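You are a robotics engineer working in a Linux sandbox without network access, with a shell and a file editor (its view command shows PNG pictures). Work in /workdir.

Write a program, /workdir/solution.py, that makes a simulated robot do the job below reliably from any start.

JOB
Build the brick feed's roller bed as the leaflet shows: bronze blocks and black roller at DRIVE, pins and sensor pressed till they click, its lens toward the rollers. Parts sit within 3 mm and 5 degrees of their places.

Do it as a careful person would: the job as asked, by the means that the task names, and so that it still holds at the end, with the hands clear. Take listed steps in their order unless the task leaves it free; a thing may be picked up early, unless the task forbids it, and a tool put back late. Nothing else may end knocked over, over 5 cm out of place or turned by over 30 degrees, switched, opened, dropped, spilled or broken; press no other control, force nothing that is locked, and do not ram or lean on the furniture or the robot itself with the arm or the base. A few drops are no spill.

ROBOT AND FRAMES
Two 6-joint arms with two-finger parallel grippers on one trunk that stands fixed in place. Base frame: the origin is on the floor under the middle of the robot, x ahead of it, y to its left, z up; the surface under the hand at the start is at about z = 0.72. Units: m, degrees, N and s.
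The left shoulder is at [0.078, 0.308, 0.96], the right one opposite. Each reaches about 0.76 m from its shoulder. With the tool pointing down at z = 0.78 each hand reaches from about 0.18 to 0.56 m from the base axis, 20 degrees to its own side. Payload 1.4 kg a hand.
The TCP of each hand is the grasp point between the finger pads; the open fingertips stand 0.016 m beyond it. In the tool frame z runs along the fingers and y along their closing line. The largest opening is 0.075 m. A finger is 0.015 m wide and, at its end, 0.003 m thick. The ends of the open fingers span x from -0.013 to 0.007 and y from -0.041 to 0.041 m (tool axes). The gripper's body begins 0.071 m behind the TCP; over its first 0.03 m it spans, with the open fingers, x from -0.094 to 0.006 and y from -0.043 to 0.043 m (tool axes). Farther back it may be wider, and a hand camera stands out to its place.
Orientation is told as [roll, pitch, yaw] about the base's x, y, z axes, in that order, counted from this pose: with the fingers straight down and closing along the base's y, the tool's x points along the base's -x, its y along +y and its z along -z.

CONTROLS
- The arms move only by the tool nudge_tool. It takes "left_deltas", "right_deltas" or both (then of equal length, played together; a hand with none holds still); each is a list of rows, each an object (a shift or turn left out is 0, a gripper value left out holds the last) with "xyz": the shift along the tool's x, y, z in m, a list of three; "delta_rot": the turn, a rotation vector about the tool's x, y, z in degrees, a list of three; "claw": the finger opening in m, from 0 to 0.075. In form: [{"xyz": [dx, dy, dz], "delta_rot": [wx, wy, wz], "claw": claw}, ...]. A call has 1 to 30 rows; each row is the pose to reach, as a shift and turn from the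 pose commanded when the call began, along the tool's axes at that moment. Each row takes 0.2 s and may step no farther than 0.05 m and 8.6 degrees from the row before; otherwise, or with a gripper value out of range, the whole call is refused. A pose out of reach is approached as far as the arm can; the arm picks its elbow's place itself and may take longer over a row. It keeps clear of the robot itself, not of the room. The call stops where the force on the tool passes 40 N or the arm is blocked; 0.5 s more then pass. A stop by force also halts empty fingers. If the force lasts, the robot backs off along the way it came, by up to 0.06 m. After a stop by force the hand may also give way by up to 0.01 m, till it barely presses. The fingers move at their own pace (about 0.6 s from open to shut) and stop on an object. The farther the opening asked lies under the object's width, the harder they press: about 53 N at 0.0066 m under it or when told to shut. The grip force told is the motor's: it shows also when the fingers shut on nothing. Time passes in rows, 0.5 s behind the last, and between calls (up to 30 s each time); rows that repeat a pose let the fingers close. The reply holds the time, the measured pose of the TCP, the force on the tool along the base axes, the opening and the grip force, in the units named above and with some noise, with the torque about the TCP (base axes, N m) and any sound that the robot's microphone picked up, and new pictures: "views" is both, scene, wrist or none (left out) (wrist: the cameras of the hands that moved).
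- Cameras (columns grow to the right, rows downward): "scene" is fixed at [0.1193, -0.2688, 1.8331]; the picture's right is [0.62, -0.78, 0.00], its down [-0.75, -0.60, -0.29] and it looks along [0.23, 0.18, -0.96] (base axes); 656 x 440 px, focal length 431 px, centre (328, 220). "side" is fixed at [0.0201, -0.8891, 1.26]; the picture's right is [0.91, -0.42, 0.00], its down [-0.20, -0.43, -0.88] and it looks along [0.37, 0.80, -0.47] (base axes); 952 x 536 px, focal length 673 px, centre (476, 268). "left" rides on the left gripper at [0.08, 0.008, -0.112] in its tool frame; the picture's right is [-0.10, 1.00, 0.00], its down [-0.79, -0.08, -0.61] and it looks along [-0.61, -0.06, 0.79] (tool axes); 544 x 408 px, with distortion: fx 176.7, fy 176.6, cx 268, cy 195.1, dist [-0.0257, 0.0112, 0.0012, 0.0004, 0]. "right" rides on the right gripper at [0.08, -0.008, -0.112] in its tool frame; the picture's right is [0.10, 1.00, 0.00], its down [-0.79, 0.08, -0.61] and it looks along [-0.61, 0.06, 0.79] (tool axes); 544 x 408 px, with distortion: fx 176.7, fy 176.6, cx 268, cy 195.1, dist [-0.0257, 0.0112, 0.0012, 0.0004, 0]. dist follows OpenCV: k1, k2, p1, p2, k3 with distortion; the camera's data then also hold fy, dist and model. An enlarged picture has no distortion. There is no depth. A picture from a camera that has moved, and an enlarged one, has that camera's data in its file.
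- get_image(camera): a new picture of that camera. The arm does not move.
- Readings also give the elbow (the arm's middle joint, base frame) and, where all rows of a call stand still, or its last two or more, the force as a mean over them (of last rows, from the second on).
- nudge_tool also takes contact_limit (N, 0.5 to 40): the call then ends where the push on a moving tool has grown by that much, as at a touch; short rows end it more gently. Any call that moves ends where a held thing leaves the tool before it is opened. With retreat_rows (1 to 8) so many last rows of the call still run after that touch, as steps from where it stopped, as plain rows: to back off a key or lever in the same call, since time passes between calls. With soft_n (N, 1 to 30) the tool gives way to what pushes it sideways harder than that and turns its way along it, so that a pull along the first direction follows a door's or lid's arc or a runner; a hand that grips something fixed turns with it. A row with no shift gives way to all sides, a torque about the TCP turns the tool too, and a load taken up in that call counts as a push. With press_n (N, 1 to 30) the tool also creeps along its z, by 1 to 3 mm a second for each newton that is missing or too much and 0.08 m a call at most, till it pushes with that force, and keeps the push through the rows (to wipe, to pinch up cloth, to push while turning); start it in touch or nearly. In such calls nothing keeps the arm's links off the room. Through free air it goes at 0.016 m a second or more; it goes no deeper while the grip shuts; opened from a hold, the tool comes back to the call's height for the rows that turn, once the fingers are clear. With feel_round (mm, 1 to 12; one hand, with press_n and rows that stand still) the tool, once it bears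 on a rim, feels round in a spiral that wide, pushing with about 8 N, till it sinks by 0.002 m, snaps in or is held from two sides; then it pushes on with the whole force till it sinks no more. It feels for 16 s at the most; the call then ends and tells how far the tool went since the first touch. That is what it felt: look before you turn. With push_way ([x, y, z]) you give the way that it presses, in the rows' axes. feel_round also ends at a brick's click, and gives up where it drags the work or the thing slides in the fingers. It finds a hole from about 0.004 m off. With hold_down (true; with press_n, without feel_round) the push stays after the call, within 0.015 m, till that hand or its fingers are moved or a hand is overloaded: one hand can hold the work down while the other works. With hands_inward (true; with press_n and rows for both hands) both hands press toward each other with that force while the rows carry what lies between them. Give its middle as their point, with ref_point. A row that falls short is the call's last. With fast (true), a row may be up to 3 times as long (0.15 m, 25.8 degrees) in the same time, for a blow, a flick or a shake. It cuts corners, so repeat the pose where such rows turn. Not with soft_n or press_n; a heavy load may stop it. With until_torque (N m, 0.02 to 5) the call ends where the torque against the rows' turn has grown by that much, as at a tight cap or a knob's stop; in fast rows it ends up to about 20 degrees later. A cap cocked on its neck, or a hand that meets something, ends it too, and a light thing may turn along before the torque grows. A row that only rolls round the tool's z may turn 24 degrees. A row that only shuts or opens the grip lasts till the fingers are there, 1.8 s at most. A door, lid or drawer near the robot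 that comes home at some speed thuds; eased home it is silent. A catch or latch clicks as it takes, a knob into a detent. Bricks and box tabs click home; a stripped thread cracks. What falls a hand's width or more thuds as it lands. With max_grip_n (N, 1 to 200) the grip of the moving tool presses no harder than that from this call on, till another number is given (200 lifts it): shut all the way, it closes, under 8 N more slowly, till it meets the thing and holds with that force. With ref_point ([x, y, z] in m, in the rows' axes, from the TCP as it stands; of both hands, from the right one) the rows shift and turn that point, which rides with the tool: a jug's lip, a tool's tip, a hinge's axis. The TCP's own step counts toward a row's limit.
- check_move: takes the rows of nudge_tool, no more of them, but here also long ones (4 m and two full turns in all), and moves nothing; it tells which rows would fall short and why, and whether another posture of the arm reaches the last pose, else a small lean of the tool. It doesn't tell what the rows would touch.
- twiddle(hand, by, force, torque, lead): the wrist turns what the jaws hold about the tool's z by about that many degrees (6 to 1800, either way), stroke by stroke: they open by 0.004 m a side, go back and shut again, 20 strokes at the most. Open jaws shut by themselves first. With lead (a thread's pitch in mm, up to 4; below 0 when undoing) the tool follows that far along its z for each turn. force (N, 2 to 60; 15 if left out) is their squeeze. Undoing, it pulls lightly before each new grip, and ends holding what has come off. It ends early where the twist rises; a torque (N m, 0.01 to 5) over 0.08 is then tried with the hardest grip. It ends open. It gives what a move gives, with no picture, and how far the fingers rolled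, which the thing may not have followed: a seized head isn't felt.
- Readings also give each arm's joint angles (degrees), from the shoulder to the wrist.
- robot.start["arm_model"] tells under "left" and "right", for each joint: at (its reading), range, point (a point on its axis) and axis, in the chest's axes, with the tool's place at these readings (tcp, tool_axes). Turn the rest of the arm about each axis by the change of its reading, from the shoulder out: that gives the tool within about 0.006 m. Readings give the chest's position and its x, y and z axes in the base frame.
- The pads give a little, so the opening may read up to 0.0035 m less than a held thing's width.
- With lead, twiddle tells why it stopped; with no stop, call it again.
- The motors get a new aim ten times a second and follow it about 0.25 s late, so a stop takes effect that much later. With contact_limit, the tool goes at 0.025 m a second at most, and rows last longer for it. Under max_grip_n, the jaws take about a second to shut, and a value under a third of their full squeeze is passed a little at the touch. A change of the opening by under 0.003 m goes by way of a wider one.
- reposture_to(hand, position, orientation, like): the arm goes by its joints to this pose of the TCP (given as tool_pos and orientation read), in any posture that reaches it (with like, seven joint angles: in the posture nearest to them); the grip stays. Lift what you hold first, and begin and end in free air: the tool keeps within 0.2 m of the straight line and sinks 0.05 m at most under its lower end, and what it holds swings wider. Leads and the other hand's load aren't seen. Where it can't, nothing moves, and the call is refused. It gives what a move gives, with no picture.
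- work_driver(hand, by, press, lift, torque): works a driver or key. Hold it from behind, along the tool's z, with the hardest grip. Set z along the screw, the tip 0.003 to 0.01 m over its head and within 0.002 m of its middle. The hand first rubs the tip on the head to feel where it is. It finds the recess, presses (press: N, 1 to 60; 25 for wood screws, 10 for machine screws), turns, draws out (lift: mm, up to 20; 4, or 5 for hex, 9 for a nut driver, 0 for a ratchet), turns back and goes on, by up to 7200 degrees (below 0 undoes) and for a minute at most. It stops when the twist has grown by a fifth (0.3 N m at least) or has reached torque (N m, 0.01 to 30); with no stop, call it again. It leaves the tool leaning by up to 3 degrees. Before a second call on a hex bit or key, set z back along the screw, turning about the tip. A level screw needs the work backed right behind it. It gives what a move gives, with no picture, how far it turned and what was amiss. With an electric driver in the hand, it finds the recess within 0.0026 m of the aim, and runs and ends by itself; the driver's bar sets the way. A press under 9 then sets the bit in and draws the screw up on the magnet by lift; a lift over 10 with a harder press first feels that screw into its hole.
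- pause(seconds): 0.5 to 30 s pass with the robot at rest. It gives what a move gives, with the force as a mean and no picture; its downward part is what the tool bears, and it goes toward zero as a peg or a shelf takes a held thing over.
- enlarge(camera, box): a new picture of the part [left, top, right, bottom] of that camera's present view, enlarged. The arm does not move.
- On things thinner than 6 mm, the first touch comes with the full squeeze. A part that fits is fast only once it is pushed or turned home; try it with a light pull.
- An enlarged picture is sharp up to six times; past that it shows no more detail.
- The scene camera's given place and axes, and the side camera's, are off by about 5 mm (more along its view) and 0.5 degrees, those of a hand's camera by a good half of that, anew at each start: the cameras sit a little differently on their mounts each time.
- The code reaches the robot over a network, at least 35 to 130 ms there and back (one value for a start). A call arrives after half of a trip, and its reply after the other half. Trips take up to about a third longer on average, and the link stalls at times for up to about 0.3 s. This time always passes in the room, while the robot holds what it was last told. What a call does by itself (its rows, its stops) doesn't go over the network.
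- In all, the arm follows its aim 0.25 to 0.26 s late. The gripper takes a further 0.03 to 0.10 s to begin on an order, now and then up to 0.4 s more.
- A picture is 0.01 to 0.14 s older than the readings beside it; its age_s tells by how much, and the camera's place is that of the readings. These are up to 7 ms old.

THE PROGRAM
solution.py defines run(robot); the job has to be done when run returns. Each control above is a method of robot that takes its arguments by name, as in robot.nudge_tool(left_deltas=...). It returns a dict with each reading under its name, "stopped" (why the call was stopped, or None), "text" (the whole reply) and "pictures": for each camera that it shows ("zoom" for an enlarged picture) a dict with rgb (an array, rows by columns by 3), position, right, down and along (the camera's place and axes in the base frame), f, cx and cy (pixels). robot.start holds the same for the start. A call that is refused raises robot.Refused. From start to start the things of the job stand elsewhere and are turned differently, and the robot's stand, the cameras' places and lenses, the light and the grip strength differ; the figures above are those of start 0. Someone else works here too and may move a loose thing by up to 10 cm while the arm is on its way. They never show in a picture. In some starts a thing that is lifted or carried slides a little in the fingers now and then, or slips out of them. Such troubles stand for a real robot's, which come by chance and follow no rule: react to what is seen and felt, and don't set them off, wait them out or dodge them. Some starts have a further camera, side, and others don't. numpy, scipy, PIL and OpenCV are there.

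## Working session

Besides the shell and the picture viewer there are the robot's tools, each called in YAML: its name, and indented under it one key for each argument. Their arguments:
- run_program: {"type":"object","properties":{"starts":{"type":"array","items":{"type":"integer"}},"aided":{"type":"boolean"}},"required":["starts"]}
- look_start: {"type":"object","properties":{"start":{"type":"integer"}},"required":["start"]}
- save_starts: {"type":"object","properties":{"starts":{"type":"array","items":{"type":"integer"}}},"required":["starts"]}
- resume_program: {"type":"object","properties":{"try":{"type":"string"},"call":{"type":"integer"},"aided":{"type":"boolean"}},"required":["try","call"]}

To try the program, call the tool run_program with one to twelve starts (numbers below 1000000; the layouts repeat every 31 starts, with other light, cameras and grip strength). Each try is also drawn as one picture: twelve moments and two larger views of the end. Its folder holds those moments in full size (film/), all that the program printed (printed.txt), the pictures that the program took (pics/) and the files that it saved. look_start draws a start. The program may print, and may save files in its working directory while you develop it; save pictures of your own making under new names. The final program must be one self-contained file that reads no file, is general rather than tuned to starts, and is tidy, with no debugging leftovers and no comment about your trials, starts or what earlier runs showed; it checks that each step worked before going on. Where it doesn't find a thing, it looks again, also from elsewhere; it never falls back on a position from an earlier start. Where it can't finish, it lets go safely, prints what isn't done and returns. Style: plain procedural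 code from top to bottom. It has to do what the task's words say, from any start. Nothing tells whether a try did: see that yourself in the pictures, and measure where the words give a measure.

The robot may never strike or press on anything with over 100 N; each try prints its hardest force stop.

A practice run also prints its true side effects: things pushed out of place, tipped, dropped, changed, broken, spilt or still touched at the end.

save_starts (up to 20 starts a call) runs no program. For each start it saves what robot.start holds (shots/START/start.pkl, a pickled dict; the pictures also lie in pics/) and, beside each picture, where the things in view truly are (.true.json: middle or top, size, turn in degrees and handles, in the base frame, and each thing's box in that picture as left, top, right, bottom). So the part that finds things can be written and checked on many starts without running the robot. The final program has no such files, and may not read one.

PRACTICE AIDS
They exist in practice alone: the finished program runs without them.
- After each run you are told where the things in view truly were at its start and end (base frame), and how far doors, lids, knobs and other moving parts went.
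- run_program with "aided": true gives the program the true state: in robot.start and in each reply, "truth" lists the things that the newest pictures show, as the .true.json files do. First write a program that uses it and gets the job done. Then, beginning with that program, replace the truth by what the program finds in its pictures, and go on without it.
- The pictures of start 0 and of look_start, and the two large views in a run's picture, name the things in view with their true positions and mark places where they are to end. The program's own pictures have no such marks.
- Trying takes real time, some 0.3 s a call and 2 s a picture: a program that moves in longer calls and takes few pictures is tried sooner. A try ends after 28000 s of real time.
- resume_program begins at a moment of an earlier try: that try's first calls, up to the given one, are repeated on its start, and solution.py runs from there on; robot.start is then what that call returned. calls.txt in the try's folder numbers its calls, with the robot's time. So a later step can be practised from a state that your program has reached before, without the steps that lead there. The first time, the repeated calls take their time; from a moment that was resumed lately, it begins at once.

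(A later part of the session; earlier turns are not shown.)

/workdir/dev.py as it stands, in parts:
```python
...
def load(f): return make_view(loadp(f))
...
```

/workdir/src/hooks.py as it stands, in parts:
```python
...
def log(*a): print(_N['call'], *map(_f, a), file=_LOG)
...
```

View /workdir/pics/a.png

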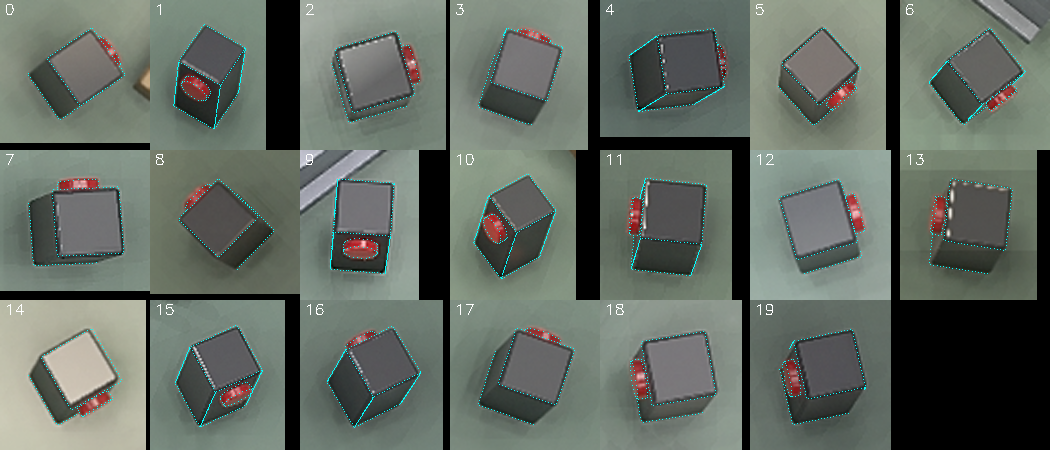

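```bash
cd /workdir && for s in 0 4 8 11 13 16; do echo "== $s"; grep -v "  see" runs/013_start$s/log.txt | grep -v "max_grip_n\|checkpoint\|grasp miss" | awk '/PLAN sensor/{c++} c==1' | awk '/PLAN bar/{exit} 1' | sed 's/  > nudge_tool.*heard/ HEARD/; s/MISHAP.*/MISHAP/' | cut -c1-90 | grep "hover\|down\|push\|HEARD\|in at\|stuck\|MISHAP" | head -12; done; python - <<'E'
import pickle
R=pickle.load(open('/workdir/runs/013_start4/raw.pkl','rb'))[0]
print([(r[0],r[3].get('heard')) for r in R if r[3].get('heard')], [k for k in R[5][3] if not k.startswith(('left','right'))])
E
```

```text
== 0
== 4
41 hover [ 0.2  0.6 18. ] F [-2.  -0.5 -0.2] turn [ 0.2 -0.1 -0.1]
42 down [0.6 0.4 9.5] F [1.8 0.2 0.6]
43 push 5 [-0. -0. -1.] -> [1.8 0.5 7.3] F [ 0.8 -0.7  2. ]
44 push 9.50 [-1.4 -0.4 -0.3] -> [0.8 0.4 8.5] F [-1.2  0.1  1. ]
45 push 5 [-0.4 -0.1 -1. ] -> [1.  0.9 7.5] F [-0.9  0.   2.5]
46 push 9.50 [-1.6 -1.4 -0.3] -> [ 1.9 -4.9  8.3] F [ 4.2  1.7 -0.3]
47 push 5 [-0.3 -0.3 -1. ] -> [ 1.7 -0.8  6.1] F [-0.2 -1.2  1.9]
48  HEARD: snap
48 push 0 [-0. -0. -1.] -> [ 2.9 -1.4 -1. ] F [-1.1 -0.8 -0.7]
49 in at [ 2.6 -0.3  0.2] turn [-0.2 -0.3  0.3]
50 push 0.18 [-0. -0. -3.] -> [ 1.7  0.5 -1. ] F [-3.8 -2.   4.5]
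51 push -1.05 [-0. -0. -6.] -> [ 0.4  1.9 -2. ] F [1.2 0.7 9. ]
== 8
41 set down [ 0.6  0.7  3.4  0.   0.1 -0.1]
== 11
44 set down [-0.9 -0.3 -2.6 -0.   0.1  0.1]
== 13
44 hover [-0.5 -0.1 17.3] F [-2.  -1.5  0.4] turn [ 0.2  0.1 -0. ]
45 down [ 2.2  0.5 11.4] F [-0.4  1.   3.5]
46  HEARD: snap
46 push 5 [-0. -0. -1.] -> [-0.5 -0.   2. ] F [-1.1 -0.2 -0.7]
47 push 0 [-0. -0. -1.] -> [-0.3  0.   1.7] F [-3.8 -0.7  2.5]
48 in at [ 0.7 -0.   2.3] turn [-0.4 -0.6 -0.2]
49 push 2.31 [-0. -0. -3.] -> [ 0.3 -1.8  1.6] F [-4.6 -1.9  3.1]
50 push 1.57 [-0. -0. -6.] -> [ 0.4 -1.8  0.6] F [ 0.3 -0.1  9.2]
51 push 0.62 [ -0.  -0. -10.] -> [-0.4 -2.1 -1.3] F [-1.8 -0.1 12.6]
52 push -1.30 [ -0.  -0. -14.] -> [-2.6 -2.6 -3.5] F [-1.2  0.8 14.7]
53 MISHAP
54  HEARD: pop | stops so far: 1
== 16
38 set down [-0.1 -0.1  3.2 -0.2 -0.1 -0. ]
[(48, 'snap'), (54, 'pop'), (99, 'snap'), (102, 'pop'), (147, 'snap'), (150, 'pop'), (277, 'snap')] ['stopped', 'text', 'time', 'chest position', 'chest axes']
```

```bash
cd /workdir && for s in 4 11 13; do echo "== $s"; grep -v "  see" runs/013_start$s/log.txt | grep -v "max_grip_n\|checkpoint\|grasp miss" | awk '/PLAN bar/{c=1} /PLAN pin/{exit} c==1' | sed 's/push [0-9.]* \[[^]]*\] ->/push/; s/ F \[.*//' | cut -c1-110 | head -34; done
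```

```text
== 4
170 PLAN bar 1.45 0 [550.8  51.1 732. ]
180 PUT right 0.11 [-70.   0.  60.   0.   0.  90.] q [ 13.   45.6  82.1  45.7  65.9 -81.9]
185 hover [ 0.2 -0.1 16.6]
186 down [ 1.6 -0.3  6.1]
187 push [-0.5 -0.6 -1. ]
188 push [-0.5 -0.7 -1. ]
189 in at [-0.3 -0.8  0.1] turn [ 0.1 -0.  -0.1]
193 seat [ 0.5 -0.2 -0.9  0.5  0.3 -0.1]
193 PLAN bar 2.72 1 [527.   96.5 732. ]
213 direct inf roundabout 2.28
218 set down [0.3 0.2 0.  0.1 0.1 0.2]
221 PLAN bar 1.27 0 [301.9 -21.7 725. ]
234 direct 1.34 roundabout 2.27
234 PUT right 1.34 [ 70.    0.   62.5 -14.1 -14.1  89.2] q [13.3 68.9 43.  48.2 84.7 96.2]
241 hover [-0.7 -0.6 13.1]
242 down [0.  1.6 5.8]
243 push [0.1 0.8 2.6]
244 push [-0.2  2.1  2.5]
245 in at [-0.1  0.1  2.6] turn [-0.3 -0.1 -0. ]
249 seat [-0.1 -0.1  0.1 -0.5 -0.8  0. ]
== 11
213 PLAN bar 0.88 0 [536.8 146.2 732.5]
231 PUT left 0.54 [-70.    0.   60.8   4.7  -4.7 -89.9] q [ 40.6  65.   45.7  51.7  83.9 -53.1]
237 hover [-0.2  0.8 14.5]
238 down [ 1.1 -1.   5.5]
239 push [ 1.  -0.8  1.7]
240 push [ 0.7 -0.7  1.6]
241 in at [-0.1  0.1  1.8] turn [ 0.1 -0.  -0.1]
245 seat [ 0.4 -0.9  0.8 -0.1  0.3 -0.2]
245 PLAN bar 2.87 1 [545.  100.5 731.9]
255 direct inf roundabout inf
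255 MISHAP a bar does not go in
256   > nudge_tool l {'contact_limit': 30}
257 Traceback (most recent call last):
  File "solution.py", line 1530, in run
    move_one(robot, name)
    ~~~~~~~~^^^^^^^^^^^^^
  File "solution.py", line 1490, in move_one
    work_in(robot, hand, place, maps)
    ~~~~~~~^^^^^^^^^^^^^^^^^^^^^^^^^^
  File "solution.py", line 1427, in work_in
    raise Mishap(f"a {name} does not go in")
<run_path>.Mishap: a bar does not go in

During handling of the above exception, another exception occurred:

Traceback (most recent call last):
  File "solution.py", line 1602, in run
    try: _run(_N['proxy'])
         ~~~~^^^^^^^^^^^^^
  File "solution.py", line 1537, in run
    recover(robot)
    ~~~~~~~^^^^^^^
  File "solution.py", line 1517, in recover
    free_hand(robot, hand)
== 13
191 PLAN bar 0.60 0 [514.7  -1.4 732.3]
203 PUT right 0.01 [-70.   0.  60.   0.   0.  90.] q [ 16.2  35.   99.8  37.6  73.5 -72.8]
208 hover [-0.4 -0.1 14.2]
209 down [0.5 0.  5.3]
210 push [ 0.1 -0.8  0.3]
211 push [-0.  -1.3 -0.8]
212 in at [-0.3 -1.2  0.6] turn [-0.1  0.1  0.2]
216 seat [-0.1 -0.7  0.   0.1 -0.1  0.1]
216 PLAN bar 1.12 0 [486.8  41.4 732.4]
226 PUT right 0.43 [70.   0.  60.8 -4.7 -4.7 89.9] q [ 12.4  61.2  52.4  54.3  74.6 -76.9]
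231 hover [ 0.8  0.6 15.6]
232 down [-0.2 -0.5  2.7]
233 push [ 0.1 -0.1  1.9]
234 push [ 0.3 -0.6  2. ]
235 in at [-0.1 -0.4  1.5] turn [ 0.1  0.2 -0.3]
239 seat [-0.1  0.1  0.8  0.  -0.1 -0.2]
```

```bash
cd /workdir && python - <<'E'
import glob,re,collections,numpy as np
D=collections.defaultdict(list)
for f in sorted(glob.glob('runs/013_*/log.txt')):
    st='';k=0
    for l in open(f):
        w=l.split()
        if len(w)<2: continue
        if w[1]=='PLAN': st='look';k=0
        elif w[1]=='grasp': st='hand'
        elif w[1]=='PUT': st='aim'
        elif w[1] in('in','stuck'): st='seat'
        elif w[1]=='see':
            D[(w[2],st)].append(float(w[3]))
for k in sorted(D): print(k,len(D[k]),np.round(np.percentile(D[k],[0,3,10,50,90]),2))
E
```

```text
('bar', 'aim') 75 [0.68 0.69 0.74 0.97 0.99]
('bar', 'hand') 15 [0.8  0.85 0.94 0.99 1.  ]
('bar', 'look') 28 [0.97 0.98 0.99 1.   1.  ]
('bar', 'seat') 12 [0.7  0.8  0.99 1.   1.  ]
('block', 'aim') 138 [0.85 0.88 0.9  0.95 0.98]
('block', 'hand') 30 [0.78 0.8  0.8  0.84 0.87]
('block', 'look') 62 [0.37 0.75 0.82 0.9  0.95]
('block', 'seat') 28 [0.68 0.83 0.88 0.94 0.98]
('frame', 'aim') 362 [0.   0.7  0.78 0.88 0.95]
('frame', 'look') 80 [0.26 0.31 0.45 0.86 0.93]
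('frame', 'seat') 45 [0.6  0.63 0.68 0.83 0.94]
('pin', 'aim') 30 [0.88 0.89 0.89 0.92 0.95]
('pin', 'hand') 9 [0.73 0.73 0.74 0.77 0.94]
('pin', 'look') 18 [0.72 0.73 0.74 0.84 0.91]
('pin', 'seat') 5 [0.69 0.7  0.71 0.78 0.92]
('roller', 'aim') 66 [0.75 0.77 0.8  0.85 0.92]
('roller', 'hand') 13 [0.78 0.79 0.81 0.88 0.94]
('roller', 'look') 26 [0.77 0.79 0.82 0.89 0.94]
('roller', 'seat') 10 [0.78 0.79 0.82 0.91 0.96]
('sensor', 'aim') 56 [0.56 0.63 0.66 0.77 0.86]
('sensor', 'hand') 27 [0.62 0.62 0.63 0.75 0.88]
('sensor', 'look') 36 [0.76 0.78 0.78 0.83 0.9 ]
('sensor', 'seat') 20 [0.6  0.61 0.64 0.7  0.82]
('tips', '') 20 [0.91 0.92 0.94 0.96 0.98]
```

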